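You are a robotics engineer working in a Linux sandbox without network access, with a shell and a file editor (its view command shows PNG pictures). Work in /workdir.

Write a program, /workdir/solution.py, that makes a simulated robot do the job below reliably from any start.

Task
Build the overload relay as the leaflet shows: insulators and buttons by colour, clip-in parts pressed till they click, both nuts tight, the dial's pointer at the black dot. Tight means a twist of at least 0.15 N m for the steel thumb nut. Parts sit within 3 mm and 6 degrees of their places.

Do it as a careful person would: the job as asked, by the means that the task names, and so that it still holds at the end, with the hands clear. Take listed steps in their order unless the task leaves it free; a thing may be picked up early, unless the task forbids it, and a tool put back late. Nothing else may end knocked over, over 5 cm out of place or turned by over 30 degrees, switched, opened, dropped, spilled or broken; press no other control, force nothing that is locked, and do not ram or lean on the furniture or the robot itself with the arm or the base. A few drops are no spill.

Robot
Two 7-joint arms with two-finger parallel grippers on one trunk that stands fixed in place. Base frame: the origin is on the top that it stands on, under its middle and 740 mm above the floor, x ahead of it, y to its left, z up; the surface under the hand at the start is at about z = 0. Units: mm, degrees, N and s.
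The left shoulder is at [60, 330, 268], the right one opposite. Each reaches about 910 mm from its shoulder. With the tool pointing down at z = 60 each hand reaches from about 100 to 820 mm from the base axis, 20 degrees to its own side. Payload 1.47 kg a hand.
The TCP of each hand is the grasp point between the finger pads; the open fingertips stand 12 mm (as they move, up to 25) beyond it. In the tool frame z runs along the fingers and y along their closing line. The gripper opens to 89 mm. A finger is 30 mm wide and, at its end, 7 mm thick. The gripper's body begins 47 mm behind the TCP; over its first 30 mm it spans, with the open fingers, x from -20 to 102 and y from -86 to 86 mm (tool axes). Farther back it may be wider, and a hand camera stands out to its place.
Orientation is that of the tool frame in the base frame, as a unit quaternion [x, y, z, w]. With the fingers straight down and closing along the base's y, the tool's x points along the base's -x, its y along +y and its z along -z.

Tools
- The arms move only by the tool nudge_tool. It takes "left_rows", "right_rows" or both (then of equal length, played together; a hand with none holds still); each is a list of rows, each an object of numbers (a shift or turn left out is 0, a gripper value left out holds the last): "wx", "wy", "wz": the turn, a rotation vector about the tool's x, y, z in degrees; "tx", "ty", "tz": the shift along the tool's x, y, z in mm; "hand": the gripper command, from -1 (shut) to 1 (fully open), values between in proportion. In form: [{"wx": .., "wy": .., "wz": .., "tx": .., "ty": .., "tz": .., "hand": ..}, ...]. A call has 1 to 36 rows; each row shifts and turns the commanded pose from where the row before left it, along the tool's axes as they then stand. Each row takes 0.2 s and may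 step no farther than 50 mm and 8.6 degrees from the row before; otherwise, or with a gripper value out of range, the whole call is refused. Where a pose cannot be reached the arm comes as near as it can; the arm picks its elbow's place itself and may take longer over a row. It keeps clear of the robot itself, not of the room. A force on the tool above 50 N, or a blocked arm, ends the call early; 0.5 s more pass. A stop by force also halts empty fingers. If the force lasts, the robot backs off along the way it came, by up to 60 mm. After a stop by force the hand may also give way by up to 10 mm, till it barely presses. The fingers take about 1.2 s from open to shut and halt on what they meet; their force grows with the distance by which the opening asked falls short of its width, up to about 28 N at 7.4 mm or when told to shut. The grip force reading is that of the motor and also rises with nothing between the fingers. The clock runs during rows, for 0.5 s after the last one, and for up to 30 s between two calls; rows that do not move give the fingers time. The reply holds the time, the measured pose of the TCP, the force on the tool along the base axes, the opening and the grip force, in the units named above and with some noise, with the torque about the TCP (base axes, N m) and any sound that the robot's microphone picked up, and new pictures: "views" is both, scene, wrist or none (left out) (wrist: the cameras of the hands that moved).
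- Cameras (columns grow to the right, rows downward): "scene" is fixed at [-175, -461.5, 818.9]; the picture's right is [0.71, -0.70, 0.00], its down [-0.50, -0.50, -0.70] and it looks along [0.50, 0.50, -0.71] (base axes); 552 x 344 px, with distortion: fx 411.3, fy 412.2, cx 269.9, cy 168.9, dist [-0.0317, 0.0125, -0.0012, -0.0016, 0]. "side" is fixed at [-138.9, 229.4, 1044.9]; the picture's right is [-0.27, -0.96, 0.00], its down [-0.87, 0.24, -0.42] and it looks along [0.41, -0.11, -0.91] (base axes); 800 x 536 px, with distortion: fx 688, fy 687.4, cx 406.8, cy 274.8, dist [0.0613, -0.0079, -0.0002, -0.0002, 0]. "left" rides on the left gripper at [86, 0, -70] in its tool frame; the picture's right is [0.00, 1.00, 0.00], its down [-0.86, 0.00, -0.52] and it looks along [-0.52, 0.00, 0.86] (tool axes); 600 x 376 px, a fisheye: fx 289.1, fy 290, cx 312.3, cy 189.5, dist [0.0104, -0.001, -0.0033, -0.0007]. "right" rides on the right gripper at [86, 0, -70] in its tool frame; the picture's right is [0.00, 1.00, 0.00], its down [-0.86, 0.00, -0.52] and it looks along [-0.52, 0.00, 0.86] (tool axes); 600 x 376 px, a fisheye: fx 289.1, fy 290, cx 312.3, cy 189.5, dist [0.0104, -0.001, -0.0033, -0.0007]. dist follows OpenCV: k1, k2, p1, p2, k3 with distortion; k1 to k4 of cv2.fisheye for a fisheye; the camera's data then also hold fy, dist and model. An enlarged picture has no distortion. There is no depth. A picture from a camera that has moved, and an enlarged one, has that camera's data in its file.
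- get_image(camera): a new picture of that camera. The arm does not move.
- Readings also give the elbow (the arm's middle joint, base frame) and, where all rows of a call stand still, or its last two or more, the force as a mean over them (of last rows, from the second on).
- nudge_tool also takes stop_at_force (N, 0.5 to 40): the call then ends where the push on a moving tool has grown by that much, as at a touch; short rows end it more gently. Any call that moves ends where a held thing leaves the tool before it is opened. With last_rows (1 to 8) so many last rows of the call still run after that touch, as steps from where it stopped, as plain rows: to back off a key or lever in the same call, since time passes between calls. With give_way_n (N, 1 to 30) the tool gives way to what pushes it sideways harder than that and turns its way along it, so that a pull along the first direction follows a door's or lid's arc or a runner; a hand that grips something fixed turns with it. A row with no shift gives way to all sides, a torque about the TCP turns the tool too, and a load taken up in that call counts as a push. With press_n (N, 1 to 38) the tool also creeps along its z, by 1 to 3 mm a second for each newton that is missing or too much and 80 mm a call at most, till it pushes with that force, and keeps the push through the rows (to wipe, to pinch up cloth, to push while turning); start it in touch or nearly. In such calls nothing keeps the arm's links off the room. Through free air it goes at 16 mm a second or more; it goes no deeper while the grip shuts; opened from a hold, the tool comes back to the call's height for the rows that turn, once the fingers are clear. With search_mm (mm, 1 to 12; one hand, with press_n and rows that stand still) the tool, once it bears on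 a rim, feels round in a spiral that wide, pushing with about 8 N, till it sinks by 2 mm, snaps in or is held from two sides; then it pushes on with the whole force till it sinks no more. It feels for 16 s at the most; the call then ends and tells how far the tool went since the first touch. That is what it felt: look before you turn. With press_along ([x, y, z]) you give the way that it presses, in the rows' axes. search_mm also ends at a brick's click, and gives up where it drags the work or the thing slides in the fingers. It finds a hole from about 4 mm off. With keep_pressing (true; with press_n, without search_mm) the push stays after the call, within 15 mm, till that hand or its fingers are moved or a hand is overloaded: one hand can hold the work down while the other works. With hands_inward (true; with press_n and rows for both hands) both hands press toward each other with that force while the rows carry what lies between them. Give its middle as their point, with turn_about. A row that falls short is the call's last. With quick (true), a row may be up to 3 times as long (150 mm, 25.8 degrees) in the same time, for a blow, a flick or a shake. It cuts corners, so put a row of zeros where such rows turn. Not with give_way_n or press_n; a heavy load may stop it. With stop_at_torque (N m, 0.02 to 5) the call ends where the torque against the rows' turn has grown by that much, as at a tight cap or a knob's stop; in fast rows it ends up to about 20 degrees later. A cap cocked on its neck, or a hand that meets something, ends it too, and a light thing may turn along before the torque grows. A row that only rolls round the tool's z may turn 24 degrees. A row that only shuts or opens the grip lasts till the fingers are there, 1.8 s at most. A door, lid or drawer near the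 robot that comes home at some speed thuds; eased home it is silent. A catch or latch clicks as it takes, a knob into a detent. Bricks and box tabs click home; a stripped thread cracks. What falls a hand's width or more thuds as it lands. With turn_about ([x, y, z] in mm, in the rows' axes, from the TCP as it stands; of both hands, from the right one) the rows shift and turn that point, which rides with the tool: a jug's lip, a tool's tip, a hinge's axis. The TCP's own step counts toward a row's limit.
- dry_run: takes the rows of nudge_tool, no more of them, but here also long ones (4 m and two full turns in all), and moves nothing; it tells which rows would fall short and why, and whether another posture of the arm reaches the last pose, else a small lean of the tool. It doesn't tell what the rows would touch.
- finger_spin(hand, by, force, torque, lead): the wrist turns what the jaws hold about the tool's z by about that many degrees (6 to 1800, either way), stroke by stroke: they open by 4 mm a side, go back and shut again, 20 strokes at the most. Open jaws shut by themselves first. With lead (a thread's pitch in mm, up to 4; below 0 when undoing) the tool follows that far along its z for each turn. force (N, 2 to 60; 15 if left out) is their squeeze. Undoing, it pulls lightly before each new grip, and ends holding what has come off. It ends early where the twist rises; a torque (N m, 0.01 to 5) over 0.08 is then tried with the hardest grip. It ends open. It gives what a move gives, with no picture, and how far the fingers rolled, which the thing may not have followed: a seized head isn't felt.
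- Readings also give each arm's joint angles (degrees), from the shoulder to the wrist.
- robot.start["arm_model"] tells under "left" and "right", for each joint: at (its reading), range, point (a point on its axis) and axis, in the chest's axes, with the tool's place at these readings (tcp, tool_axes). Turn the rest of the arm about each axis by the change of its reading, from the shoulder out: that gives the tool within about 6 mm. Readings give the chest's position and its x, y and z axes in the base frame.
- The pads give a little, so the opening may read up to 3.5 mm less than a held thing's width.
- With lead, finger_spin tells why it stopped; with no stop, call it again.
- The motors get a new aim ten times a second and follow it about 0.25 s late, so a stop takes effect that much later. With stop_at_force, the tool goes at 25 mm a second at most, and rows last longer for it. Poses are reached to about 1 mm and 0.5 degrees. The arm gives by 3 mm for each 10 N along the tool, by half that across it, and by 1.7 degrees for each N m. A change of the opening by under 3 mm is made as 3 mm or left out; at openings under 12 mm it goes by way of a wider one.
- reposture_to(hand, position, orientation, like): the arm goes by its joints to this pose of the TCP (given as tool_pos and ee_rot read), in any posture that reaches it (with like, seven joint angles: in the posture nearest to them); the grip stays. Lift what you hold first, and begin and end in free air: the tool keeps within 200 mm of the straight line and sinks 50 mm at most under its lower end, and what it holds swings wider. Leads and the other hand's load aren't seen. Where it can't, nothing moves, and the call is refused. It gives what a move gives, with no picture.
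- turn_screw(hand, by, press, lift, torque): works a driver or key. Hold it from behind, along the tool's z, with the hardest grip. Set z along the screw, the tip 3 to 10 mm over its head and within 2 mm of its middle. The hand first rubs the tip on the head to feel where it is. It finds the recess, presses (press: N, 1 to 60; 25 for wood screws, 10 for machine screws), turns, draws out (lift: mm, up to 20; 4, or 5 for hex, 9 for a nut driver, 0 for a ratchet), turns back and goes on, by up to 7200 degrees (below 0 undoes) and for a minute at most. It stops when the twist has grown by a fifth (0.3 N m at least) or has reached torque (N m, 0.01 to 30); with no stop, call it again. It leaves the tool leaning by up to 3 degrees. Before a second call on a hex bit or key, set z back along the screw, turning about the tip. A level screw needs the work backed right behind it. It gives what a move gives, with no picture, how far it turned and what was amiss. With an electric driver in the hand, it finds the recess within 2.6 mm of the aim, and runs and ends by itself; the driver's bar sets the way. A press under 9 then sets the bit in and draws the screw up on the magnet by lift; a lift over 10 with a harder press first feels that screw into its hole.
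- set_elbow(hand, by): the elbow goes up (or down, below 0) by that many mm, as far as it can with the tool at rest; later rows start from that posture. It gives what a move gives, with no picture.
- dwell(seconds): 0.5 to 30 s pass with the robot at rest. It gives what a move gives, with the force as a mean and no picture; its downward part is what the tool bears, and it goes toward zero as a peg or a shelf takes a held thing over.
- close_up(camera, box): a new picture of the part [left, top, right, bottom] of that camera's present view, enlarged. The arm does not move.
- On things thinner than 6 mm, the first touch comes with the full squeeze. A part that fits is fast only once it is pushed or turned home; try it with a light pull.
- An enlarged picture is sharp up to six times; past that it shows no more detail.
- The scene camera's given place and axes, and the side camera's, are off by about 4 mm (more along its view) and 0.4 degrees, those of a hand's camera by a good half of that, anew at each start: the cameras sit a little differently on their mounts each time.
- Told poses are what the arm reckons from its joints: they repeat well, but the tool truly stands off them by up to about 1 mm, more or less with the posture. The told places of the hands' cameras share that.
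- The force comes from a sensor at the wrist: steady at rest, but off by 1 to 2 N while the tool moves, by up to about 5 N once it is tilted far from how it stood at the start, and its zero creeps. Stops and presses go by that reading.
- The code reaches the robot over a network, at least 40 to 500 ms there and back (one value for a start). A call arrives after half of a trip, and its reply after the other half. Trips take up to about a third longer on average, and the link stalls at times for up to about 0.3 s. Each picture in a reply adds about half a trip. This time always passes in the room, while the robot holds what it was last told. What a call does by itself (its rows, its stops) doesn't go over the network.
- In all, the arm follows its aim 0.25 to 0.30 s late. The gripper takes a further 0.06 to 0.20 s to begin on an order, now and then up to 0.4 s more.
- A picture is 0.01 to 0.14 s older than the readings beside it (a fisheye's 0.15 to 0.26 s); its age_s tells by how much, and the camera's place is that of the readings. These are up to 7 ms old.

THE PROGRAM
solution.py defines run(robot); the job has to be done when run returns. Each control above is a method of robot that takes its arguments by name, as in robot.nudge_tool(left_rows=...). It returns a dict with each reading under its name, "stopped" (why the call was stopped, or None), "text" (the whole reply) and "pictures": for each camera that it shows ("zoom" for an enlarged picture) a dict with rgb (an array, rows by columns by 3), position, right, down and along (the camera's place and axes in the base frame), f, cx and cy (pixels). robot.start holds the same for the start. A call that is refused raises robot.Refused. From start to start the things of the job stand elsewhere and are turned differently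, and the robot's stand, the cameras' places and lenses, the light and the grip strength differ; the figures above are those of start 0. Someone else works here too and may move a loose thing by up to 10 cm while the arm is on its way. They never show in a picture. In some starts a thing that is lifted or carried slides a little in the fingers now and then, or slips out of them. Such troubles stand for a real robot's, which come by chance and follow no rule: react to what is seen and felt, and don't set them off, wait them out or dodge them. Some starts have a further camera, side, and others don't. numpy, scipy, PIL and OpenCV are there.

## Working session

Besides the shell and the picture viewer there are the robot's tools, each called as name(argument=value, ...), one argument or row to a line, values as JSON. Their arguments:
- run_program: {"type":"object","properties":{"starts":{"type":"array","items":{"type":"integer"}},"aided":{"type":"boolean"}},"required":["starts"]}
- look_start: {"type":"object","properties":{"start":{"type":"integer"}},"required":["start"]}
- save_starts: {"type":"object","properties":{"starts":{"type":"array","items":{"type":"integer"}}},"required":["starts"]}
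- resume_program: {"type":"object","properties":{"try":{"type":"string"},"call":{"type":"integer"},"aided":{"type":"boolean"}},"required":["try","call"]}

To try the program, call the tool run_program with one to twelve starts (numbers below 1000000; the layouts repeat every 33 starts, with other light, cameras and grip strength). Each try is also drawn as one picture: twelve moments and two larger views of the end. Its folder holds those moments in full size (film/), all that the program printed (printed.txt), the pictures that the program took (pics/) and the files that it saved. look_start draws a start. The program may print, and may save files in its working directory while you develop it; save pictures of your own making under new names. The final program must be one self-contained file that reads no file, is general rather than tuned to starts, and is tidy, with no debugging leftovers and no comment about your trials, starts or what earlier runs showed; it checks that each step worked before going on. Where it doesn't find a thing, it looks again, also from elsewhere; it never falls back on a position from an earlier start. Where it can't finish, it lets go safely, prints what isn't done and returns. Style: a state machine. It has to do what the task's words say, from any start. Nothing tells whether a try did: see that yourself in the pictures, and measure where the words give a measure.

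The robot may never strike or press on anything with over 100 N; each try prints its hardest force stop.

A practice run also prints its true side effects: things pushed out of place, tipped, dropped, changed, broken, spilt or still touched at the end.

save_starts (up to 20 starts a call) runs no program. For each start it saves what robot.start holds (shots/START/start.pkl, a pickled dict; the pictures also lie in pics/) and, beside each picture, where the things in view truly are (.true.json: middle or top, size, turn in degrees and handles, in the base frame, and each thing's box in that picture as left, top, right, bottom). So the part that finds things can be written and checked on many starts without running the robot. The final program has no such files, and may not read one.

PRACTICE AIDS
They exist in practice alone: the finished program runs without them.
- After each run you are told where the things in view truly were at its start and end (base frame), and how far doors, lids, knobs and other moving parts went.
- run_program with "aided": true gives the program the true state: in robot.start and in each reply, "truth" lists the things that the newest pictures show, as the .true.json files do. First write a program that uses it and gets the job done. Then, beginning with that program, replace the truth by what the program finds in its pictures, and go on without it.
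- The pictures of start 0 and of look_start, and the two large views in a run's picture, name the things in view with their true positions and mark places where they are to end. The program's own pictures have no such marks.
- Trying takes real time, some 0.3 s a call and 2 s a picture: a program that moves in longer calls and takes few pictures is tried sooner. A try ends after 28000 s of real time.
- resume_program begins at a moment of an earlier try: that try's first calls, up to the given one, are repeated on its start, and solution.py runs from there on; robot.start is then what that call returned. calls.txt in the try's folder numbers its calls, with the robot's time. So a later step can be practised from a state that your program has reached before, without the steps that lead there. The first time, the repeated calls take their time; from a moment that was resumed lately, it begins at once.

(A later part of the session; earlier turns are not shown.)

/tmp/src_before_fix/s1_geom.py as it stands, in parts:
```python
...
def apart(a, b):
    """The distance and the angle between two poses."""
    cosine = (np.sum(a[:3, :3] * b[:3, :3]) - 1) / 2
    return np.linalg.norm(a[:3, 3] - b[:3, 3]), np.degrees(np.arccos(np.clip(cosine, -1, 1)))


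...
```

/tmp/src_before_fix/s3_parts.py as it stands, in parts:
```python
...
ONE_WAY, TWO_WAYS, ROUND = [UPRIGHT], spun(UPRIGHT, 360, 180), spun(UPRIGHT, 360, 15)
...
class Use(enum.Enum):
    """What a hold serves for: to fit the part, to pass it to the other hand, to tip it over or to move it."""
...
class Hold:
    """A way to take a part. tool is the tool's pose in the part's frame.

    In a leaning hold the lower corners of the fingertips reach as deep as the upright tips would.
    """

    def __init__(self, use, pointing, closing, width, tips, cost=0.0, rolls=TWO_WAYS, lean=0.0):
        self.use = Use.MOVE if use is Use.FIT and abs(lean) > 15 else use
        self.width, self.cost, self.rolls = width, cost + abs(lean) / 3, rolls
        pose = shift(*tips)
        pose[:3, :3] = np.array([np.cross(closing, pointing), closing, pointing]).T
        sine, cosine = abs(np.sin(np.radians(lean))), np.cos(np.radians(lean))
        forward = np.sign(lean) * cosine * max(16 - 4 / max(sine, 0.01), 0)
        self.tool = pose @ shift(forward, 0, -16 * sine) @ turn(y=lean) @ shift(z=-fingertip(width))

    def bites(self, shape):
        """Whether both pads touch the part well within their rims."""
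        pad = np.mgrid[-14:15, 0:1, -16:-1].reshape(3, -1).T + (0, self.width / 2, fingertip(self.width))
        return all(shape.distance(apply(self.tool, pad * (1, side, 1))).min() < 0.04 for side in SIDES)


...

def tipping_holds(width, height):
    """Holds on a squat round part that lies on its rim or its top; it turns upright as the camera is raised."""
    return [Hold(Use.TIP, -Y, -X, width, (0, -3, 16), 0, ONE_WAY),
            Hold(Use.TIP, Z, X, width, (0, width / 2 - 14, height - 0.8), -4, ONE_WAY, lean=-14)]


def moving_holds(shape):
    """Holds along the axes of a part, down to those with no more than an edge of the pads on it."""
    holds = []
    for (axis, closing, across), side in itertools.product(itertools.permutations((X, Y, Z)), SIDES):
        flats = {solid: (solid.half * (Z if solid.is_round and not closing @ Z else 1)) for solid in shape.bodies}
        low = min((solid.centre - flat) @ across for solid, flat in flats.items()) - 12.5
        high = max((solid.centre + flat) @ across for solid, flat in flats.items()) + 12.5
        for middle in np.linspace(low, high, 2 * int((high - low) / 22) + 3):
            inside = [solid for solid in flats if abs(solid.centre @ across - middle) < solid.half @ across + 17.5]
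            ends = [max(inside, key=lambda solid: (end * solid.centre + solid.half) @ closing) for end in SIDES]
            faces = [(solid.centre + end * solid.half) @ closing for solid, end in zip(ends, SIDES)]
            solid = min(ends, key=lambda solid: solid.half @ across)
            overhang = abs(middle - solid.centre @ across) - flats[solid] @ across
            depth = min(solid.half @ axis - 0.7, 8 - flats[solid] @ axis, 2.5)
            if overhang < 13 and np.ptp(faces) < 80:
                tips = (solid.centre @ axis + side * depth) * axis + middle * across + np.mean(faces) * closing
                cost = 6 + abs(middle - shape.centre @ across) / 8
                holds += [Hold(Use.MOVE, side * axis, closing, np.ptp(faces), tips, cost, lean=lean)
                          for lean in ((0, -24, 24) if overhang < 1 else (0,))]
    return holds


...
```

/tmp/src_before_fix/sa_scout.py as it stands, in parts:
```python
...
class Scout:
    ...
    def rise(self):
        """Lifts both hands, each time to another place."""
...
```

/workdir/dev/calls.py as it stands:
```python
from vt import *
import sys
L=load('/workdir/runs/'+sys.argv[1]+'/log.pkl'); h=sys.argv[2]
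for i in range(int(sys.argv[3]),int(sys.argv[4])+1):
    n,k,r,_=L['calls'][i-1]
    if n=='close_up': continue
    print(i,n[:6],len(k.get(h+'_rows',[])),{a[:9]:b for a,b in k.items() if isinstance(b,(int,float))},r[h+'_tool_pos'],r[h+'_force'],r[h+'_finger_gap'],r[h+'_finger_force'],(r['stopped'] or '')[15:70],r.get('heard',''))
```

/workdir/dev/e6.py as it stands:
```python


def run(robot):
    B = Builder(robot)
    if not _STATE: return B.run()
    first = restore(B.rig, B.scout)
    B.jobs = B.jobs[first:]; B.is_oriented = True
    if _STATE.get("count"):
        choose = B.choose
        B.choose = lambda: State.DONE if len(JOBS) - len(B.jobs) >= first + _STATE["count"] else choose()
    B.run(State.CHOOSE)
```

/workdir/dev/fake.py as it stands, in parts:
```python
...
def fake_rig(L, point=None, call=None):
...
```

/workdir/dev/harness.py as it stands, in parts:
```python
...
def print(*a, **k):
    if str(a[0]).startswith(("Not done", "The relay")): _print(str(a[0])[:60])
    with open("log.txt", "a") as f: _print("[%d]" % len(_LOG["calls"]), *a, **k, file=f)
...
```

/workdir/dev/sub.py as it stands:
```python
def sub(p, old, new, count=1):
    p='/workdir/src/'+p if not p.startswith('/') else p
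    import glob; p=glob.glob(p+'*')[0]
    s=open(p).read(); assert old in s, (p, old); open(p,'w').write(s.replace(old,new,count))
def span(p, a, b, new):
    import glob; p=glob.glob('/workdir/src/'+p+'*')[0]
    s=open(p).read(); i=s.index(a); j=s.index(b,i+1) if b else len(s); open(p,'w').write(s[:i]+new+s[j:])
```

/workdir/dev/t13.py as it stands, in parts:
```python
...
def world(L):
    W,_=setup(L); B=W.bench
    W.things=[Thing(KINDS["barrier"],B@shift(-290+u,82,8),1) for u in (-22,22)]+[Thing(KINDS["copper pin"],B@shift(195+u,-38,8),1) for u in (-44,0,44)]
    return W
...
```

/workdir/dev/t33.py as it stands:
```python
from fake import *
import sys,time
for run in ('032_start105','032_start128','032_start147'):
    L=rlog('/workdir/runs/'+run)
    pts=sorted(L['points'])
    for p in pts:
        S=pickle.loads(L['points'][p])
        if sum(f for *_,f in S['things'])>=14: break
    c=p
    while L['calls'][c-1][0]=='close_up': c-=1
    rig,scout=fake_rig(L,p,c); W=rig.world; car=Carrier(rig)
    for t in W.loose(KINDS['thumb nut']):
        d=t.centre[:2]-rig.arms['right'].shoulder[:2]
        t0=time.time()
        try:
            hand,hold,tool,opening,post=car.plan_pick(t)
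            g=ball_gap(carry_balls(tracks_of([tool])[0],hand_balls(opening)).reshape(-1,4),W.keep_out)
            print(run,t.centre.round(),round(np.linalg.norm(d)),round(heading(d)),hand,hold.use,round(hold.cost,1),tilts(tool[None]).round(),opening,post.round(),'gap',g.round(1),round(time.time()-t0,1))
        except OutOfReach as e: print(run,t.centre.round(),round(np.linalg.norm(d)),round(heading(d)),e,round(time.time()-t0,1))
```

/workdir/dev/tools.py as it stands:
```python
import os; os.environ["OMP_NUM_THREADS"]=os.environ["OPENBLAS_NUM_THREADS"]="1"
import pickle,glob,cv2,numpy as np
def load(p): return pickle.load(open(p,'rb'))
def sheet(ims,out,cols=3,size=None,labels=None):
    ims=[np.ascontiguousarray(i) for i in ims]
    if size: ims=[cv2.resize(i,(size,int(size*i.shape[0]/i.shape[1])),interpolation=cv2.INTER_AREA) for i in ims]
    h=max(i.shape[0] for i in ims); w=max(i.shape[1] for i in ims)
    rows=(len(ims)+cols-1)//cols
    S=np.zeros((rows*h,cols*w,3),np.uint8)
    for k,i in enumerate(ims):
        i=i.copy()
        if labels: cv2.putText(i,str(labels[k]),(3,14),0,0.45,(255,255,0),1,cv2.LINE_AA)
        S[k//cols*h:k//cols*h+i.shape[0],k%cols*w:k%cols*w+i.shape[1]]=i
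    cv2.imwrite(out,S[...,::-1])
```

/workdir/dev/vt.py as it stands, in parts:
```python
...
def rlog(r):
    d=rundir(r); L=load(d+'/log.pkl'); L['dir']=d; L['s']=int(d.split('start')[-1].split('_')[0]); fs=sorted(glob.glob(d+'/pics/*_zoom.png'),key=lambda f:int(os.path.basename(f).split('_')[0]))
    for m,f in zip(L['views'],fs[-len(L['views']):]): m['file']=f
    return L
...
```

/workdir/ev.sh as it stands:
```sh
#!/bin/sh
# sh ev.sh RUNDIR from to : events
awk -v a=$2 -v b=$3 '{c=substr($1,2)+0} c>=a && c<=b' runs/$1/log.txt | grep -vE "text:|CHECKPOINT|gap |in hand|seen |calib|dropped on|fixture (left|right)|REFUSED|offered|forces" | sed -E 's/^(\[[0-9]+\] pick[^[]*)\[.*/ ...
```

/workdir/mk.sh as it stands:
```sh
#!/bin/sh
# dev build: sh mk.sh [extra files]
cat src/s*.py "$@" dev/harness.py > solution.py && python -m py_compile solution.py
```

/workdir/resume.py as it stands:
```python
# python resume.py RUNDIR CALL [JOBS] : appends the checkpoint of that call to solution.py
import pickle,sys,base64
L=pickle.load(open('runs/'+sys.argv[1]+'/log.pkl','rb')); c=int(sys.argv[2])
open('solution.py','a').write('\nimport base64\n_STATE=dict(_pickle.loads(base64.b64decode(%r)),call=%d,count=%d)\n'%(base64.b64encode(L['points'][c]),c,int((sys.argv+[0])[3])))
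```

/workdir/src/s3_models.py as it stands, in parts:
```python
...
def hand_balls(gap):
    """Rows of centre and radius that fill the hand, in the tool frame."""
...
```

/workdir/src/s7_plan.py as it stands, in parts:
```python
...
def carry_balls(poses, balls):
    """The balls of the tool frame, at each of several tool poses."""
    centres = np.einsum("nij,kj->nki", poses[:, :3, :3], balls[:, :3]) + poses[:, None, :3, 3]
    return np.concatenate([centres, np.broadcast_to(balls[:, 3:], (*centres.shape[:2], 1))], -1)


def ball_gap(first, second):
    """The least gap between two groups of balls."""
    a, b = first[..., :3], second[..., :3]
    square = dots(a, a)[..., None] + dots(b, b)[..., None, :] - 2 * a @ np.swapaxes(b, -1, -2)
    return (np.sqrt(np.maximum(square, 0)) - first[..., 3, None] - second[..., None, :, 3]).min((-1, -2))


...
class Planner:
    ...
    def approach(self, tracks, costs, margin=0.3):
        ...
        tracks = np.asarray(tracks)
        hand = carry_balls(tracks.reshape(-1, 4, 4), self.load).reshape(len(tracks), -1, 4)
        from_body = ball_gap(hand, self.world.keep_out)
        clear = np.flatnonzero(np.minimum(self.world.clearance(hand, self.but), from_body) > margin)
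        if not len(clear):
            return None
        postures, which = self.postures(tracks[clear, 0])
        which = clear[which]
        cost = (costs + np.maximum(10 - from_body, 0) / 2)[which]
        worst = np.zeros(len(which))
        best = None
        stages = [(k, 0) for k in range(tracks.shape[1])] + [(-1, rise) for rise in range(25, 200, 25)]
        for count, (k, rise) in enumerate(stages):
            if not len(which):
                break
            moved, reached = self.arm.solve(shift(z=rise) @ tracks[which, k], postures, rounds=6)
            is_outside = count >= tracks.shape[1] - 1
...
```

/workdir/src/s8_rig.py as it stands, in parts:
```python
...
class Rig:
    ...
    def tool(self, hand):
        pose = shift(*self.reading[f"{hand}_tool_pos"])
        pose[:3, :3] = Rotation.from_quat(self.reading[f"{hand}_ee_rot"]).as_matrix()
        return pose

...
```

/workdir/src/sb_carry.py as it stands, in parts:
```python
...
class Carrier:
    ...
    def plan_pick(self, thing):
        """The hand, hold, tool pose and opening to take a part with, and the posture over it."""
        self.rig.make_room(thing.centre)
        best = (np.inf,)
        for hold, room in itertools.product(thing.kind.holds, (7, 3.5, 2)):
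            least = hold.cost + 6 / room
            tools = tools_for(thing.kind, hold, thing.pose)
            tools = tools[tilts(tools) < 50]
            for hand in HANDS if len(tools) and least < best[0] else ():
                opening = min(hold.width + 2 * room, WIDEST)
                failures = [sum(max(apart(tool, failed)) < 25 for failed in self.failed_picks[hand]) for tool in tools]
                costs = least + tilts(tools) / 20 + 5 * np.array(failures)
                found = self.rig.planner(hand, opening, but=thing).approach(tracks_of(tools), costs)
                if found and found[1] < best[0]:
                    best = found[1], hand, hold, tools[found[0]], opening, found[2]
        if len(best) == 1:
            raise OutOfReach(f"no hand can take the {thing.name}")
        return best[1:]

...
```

```bash
cd /workdir/dev && python calls.py 039_start105 left 936 946 2>&1 | cut -c1-250; python - <<'EOF'
from vt import *
L=rlog('/workdir/runs/039_start105')
for c in L['calls']:
    if c and c[0]=='nudge_tool' and 'short' in c[2].get('text',''): print(c[2]['text'][:400])
print(len(L['calls']),[m['call'] for m in L['views']])
EOF
```

```text
936 repost 0 {} [173.3, -9.3, 203.2] [0.7, 1.8, -0.5] 88.5 0.1  
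937 repost 0 {} [173.3, -9.3, 203.2] [0.8, 1.7, -0.4] 88.5 0.2  
938 nudge_ 1 {} [173.3, -9.3, 203.2] [0.7, 1.7, -0.5] 35.5 0.0  
939 repost 0 {} [172.6, -10.2, 333.0] [0.7, 1.7, -0.4] 35.5 0.1  
940 repost 0 {} [51.9, -206.9, 109.7] [0.6, 1.4, -0.9] 35.5 0.0  
941 dwell 0 {'seconds': 0.5} [51.5, -206.9, 109.8] [0.7, 1.7, -0.9] 35.5 0.2  
943 nudge_ 24 {'stop_at_f': 6.0} [53.9, -234.0, 49.1] [0.7, 2.0, -0.7] 35.5 0.0  
944 nudge_ 2 {'stop_at_f': 6.0} [53.9, -233.9, 49.2] [0.7, 1.8, -0.7] 35.5 0.1  
945 dwell 0 {'seconds': 1.5} [53.9, -233.9, 49.2] [0.6, 1.8, -0.8] 35.5 0.0  
946 nudge_ 2 {'give_way_': 5} [53.4, -230.0, 53.8] [0.7, 1.4, -0.8] 35.5 0.0  
973 [942, 952, 953, 954, 955, 957, 958, 959, 960, 962, 963, 964, 965, 967, 968, 969, 970]
```

View /workdir/runs/039_start105/film.png

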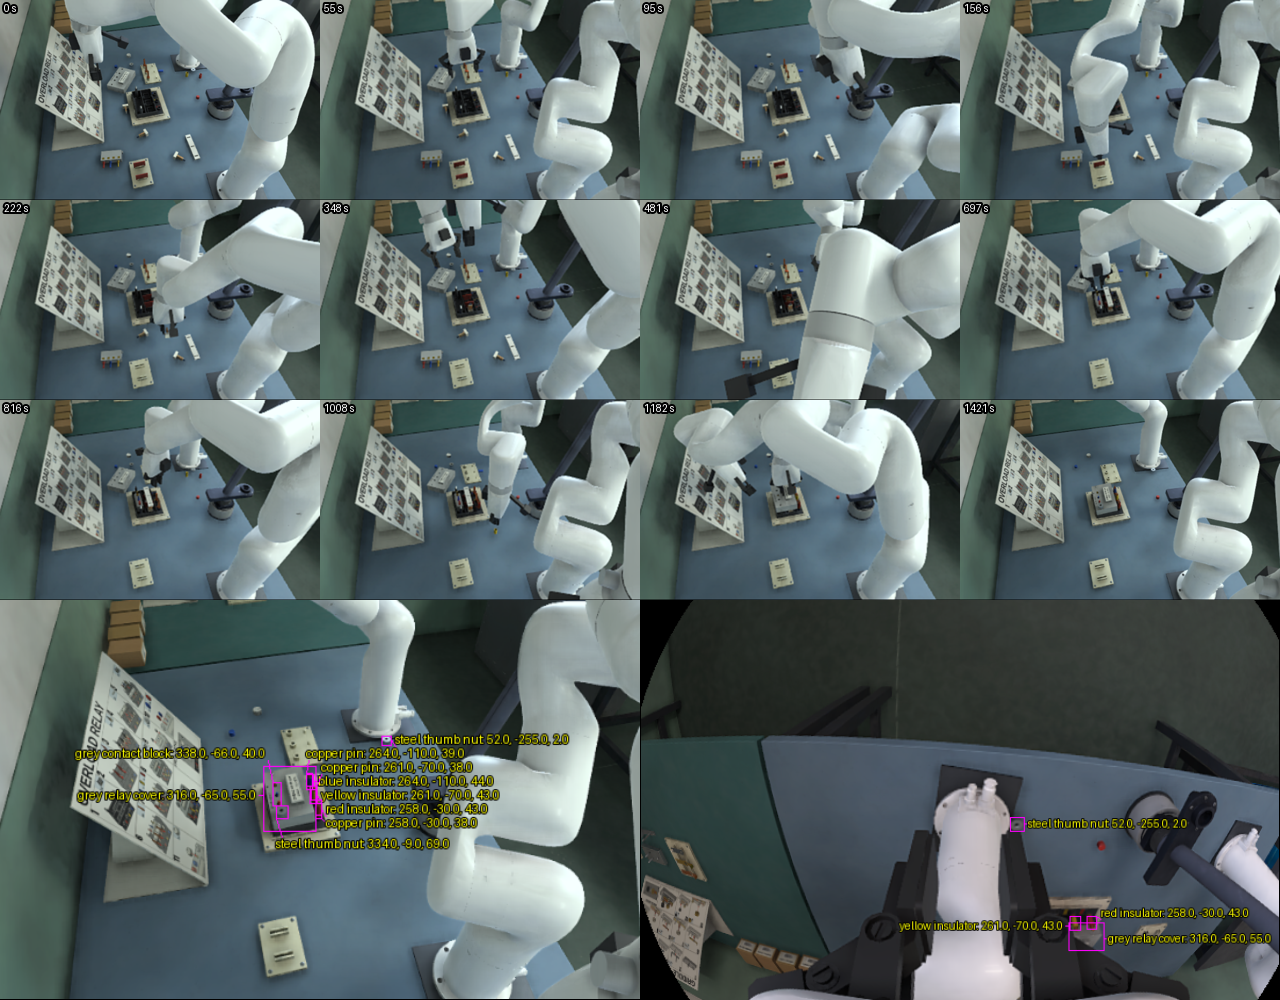

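```bash
cd /workdir && PYTHONPATH=dev python - <<'EOF'
from sub import *
sub('s3_p','''    In a leaning hold the lower corners of the fingertips reach as deep as the upright tips would.
    """

    def __init__(self, use, pointing, closing, width, tips, cost=0.0, rolls=TWO_WAYS, lean=0.0):''','''    In a leaning hold the lower corners of the fingertips reach as deep as the upright tips would,
    and the tips' edges cross the part's middle higher up, by rise.
    """

    def __init__(self, use, pointing, closing, width, tips, cost=0.0, rolls=TWO_WAYS, lean=0.0, rise=4.0):''')
sub('s3_p','max(16 - 4 / max(sine, 0.01), 0)','max(16 - rise / max(sine, 0.01), 0)')
span('s3_p','def tipping_holds(','def moving_holds(','''def squat_holds(width, height):
    """More holds on a squat round part: shallow ones, to get it out of a corner, and those for when
    it lies on its rim or its top, in which it turns upright as the camera is raised."""
    return ([Hold(Use.MOVE, -Z, X, width, (0, 0, 1.2), 2, lean=lean, rise=height - 4.6) for lean in (-33, -27, 27, 33)]
            + [Hold(Use.TIP, -Y, -X, width, (0, -3, 16), 0, ONE_WAY),
               Hold(Use.TIP, Z, X, width, (0, width / 2 - 14, height - 0.8), -4, ONE_WAY, lean=-14)])


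''')
s=open('src/s3_parts.py').read().replace('tipping_holds','squat_holds'); open('src/s3_parts.py','w').write(s)
EOF
cd dev; python t33.py; python - <<'EOF'
from fake import *
L=rlog('/workdir/runs/039_start105')
rig,scout=fake_rig(L,932,944)
print(ball_gap(carry_balls(rig.tool('left')[None],hand_balls(35.5))[0],rig.world.keep_out))
EOF
```

```text
032_start105 [ 351. -341.    1.] 291 -2 right Use.FIT 0.0 [1.] 35.3 [ -2. -22.  -0. 163.  -1.  38.  12.] gap 151.2 0.3
032_start105 [  53. -255.    1.] 76 96 left Use.MOVE 13.0 [33.] 35.3 [  98.   17.  -15.  138.  -41.  -10. -141.] gap 6.3 3.8
032_start128 [ 165. -300.   -0.] 109 16 left Use.MOVE 8.0 [24.] 35.3 [70. 50. -1. 66. 24. 73. 61.] gap 15.4 3.6
032_start128 [ 169. -441.   -0.] 156 -45 right Use.FIT 4.0 [12.] 35.3 [ -74.  -14.    3.  159. -163.  -41. -130.] gap 9.7 2.4
032_start147 [ 153. -363.    2.] 99 -19 right Use.MOVE 11.0 [27.] 35.3 [-17. -29.   0. 168.  -1.  68.  -1.] gap 16.1 5.0
032_start147 [ 150. -322.    2.] 90 5 left Use.MOVE 8.0 [24.] 35.3 [72. 55. -0. 59. 24. 76. 64.] gap 2.2 4.7
2.941202209252779
```

```bash
cd /workdir && PYTHONPATH=dev python - <<'EOF'
from sub import *
sub('s7','np.maximum(10 - from_body, 0) / 2','np.maximum(9 - from_body, 0)')
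sub('sb','''failures = [sum(max(apart(tool, failed)) < 25 for failed in self.failed_picks[hand]) for tool in tools]''','''failures = [sum(0.9 ** max(apart(tool, failed)) for failed in self.failed_picks[hand]) for tool in tools]''')
EOF
cd dev; python t33.py; cd ..; sh mk.sh dev/e6.py && python resume.py 032_start105 931 4
```

```text
032_start105 [ 351. -341.    1.] 291 -2 right Use.FIT 0.0 [1.] 35.3 [ -2. -22.  -0. 163.  -1.  38.  12.] gap 151.2 0.3
032_start105 [  53. -255.    1.] 76 96 left Use.MOVE 13.0 [33.] 35.3 [  98.   17.  -15.  138.  -41.  -10. -141.] gap 6.3 3.8
032_start128 [ 165. -300.   -0.] 109 16 left Use.MOVE 8.0 [24.] 35.3 [70. 50. -1. 66. 24. 73. 61.] gap 15.4 3.1
032_start128 [ 169. -441.   -0.] 156 -45 right Use.FIT 4.0 [12.] 35.3 [ -74.  -14.    3.  159. -163.  -41. -130.] gap 9.7 1.4
032_start147 [ 153. -363.    2.] 99 -19 right Use.MOVE 11.0 [27.] 35.3 [-17. -29.   0. 168.  -1.  68.  -1.] gap 16.1 4.7
032_start147 [ 150. -322.    2.] 90 5 left Use.MOVE 11.0 [27.] 35.3 [70. 58. -0. 54. 26. 79. 62.] gap 8.6 3.6
```

resume_program(
  try="032_start105",
  call=931,
)

```text
start 105: the program ran to its end; ended at 1925 s after 354 calls; force stops 0; side effects: none; picture: runs/040_start105/film.png
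truly, at the start (base frame, mm): red insulator middle [30.0, -205.0, 8.0], turned 47.0 degrees; yellow insulator middle [92.0, -224.0, 8.0], turned 7.0 degrees; blue insulator middle [211.0, -274.0, 2.0], turned 83.0 degrees; red phase barrier middle [359.0, 251.0, 21.0], turned -85.0 degrees; red phase barrier middle [363.0, 207.0, 21.0], turned -85.0 degrees; white trip bar middle [162.0, 157.0, 0.0], turned -83.0 degrees; grey relay cover middle [403.0, -230.0, 15.0], turned -118.0 degrees; bimetal heater middle [395.0, -53.0, 5.0], turned -177.0 degrees; copper pin middle [279.0, -221.0, 31.0], turned -85.0 degrees; bimetal heater middle [218.0, 195.0, 5.0], turned -127.0 degrees; copper pin middle [283.0, -265.0, 31.0], turned -85.0 degrees; bimetal heater middle [341.0, 80.0, 5.0], turned 111.0 degrees; copper pin middle [287.0, -308.0, 31.0], turned -85.0 degrees; grey contact block middle [457.0, 169.0, 8.0], turned 177.0 degrees; steel thumb nut middle [52.0, -255.0, 2.0], turned -22.0 degrees; steel thumb nut middle [350.0, -341.0, 2.0], turned -165.0 degrees
truly, at the end (base frame, mm): red insulator middle [257.0, -32.0, 43.0], turned -53.0 degrees; yellow insulator middle [261.0, -72.0, 43.0], turned -175.0 degrees; blue insulator middle [264.0, -111.0, 44.0], turned -136.0 degrees; red phase barrier middle [295.0, -49.0, 28.0], turned -85.0 degrees; grey relay cover middle [314.0, -67.0, 55.0], turned -85.0 degrees; bimetal heater middle [294.0, -28.0, 33.0], turned -85.0 degrees; copper pin middle [258.0, -31.0, 38.0], turned -145.0 degrees; copper pin middle [261.0, -71.0, 38.0], turned -83.0 degrees; bimetal heater middle [301.0, -108.0, 33.0], turned -85.0 degrees; copper pin middle [264.0, -111.0, 39.0], turned -4.0 degrees; grey contact block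 middle [338.0, -67.0, 40.0], turned -85.0 degrees; steel thumb nut middle [342.0, -119.0, 69.0], turned 169.0 degrees; steel thumb nut middle [333.0, -10.0, 69.0], turned -143.0 degrees; red button cap middle [336.0, -39.0, 69.0], turned -105.0 degrees; blue button cap middle [428.0, -340.0, 2.0], turned 22.0 degrees; white dial middle [359.0, -419.0, 2.0], turned 103.0 degrees
Not done: red button, blue button, dial
```

```bash
cd /workdir && sh ev.sh 040_start105 930 1300 | head -110
```

```text
[932] pick thumb nut left MOVE 21.3 13.0 35.3 
[958] set down [ 358. -223. -5.] 1.2509319039173654 [49. 51. 2. 79. 38. 63. 59.]
[966] found thumb nut [ 356.8 -224.3 1.4] [0. 0. 1.] 1.0
[969] doubted thumb nut [ 358. -223. 1.] 0.5 False False
[978] studied thumb nut [ 356.6 -224.4 1.7] [0.01 0. 1. ] 0.92 0.4 0.5
[978] pick thumb nut left FIT 21.3 0.0 35.3 
[1007] rolls -156 162 -96 192
[1055] seated 45 0.8 [ 0.01 -0.05 2.65] [-0.4 0.1 2. ]
[1060] rolls -150 162 -96 192
[1076] seated 45 0.77 [0.04 0.02 2.41] [1. 0.4 0.9]
[1076] pick red button left FIT 14.8 0.0 28.8 
[1129] seated 1 0.91 [ 0.19 -0.31 1.61] [-0.6 -2.8 -0.3]
[1156] seated 1 0.91 [-0.04 -0.23 1.42] [-0.5 -2.5 -0.4]
[1184] seated 1 0.91 [-0.08 -0.42 1.47] [-0.2 -2.9 0.6]
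[1212] seated 1 0.9 [ 0.22 -0.63 1.49] [-0.3 -2.9 -0.5]
[1240] seated 1 0.91 [ 0.21 -0.18 1.6 ] [-0.4 -3. 0.1]
[1268] seated 1 0.9 [ 0.27 -0.32 1.39] [-0.3 -2.9 0.3]
[1281] Not done: red button, blue button, dial
[1281] real 1068 s, cpu 32 s, calls 1281, pictures 60
```

```bash
cd /workdir; sh mk.sh dev/e6.py
```

```text
(no output)
```

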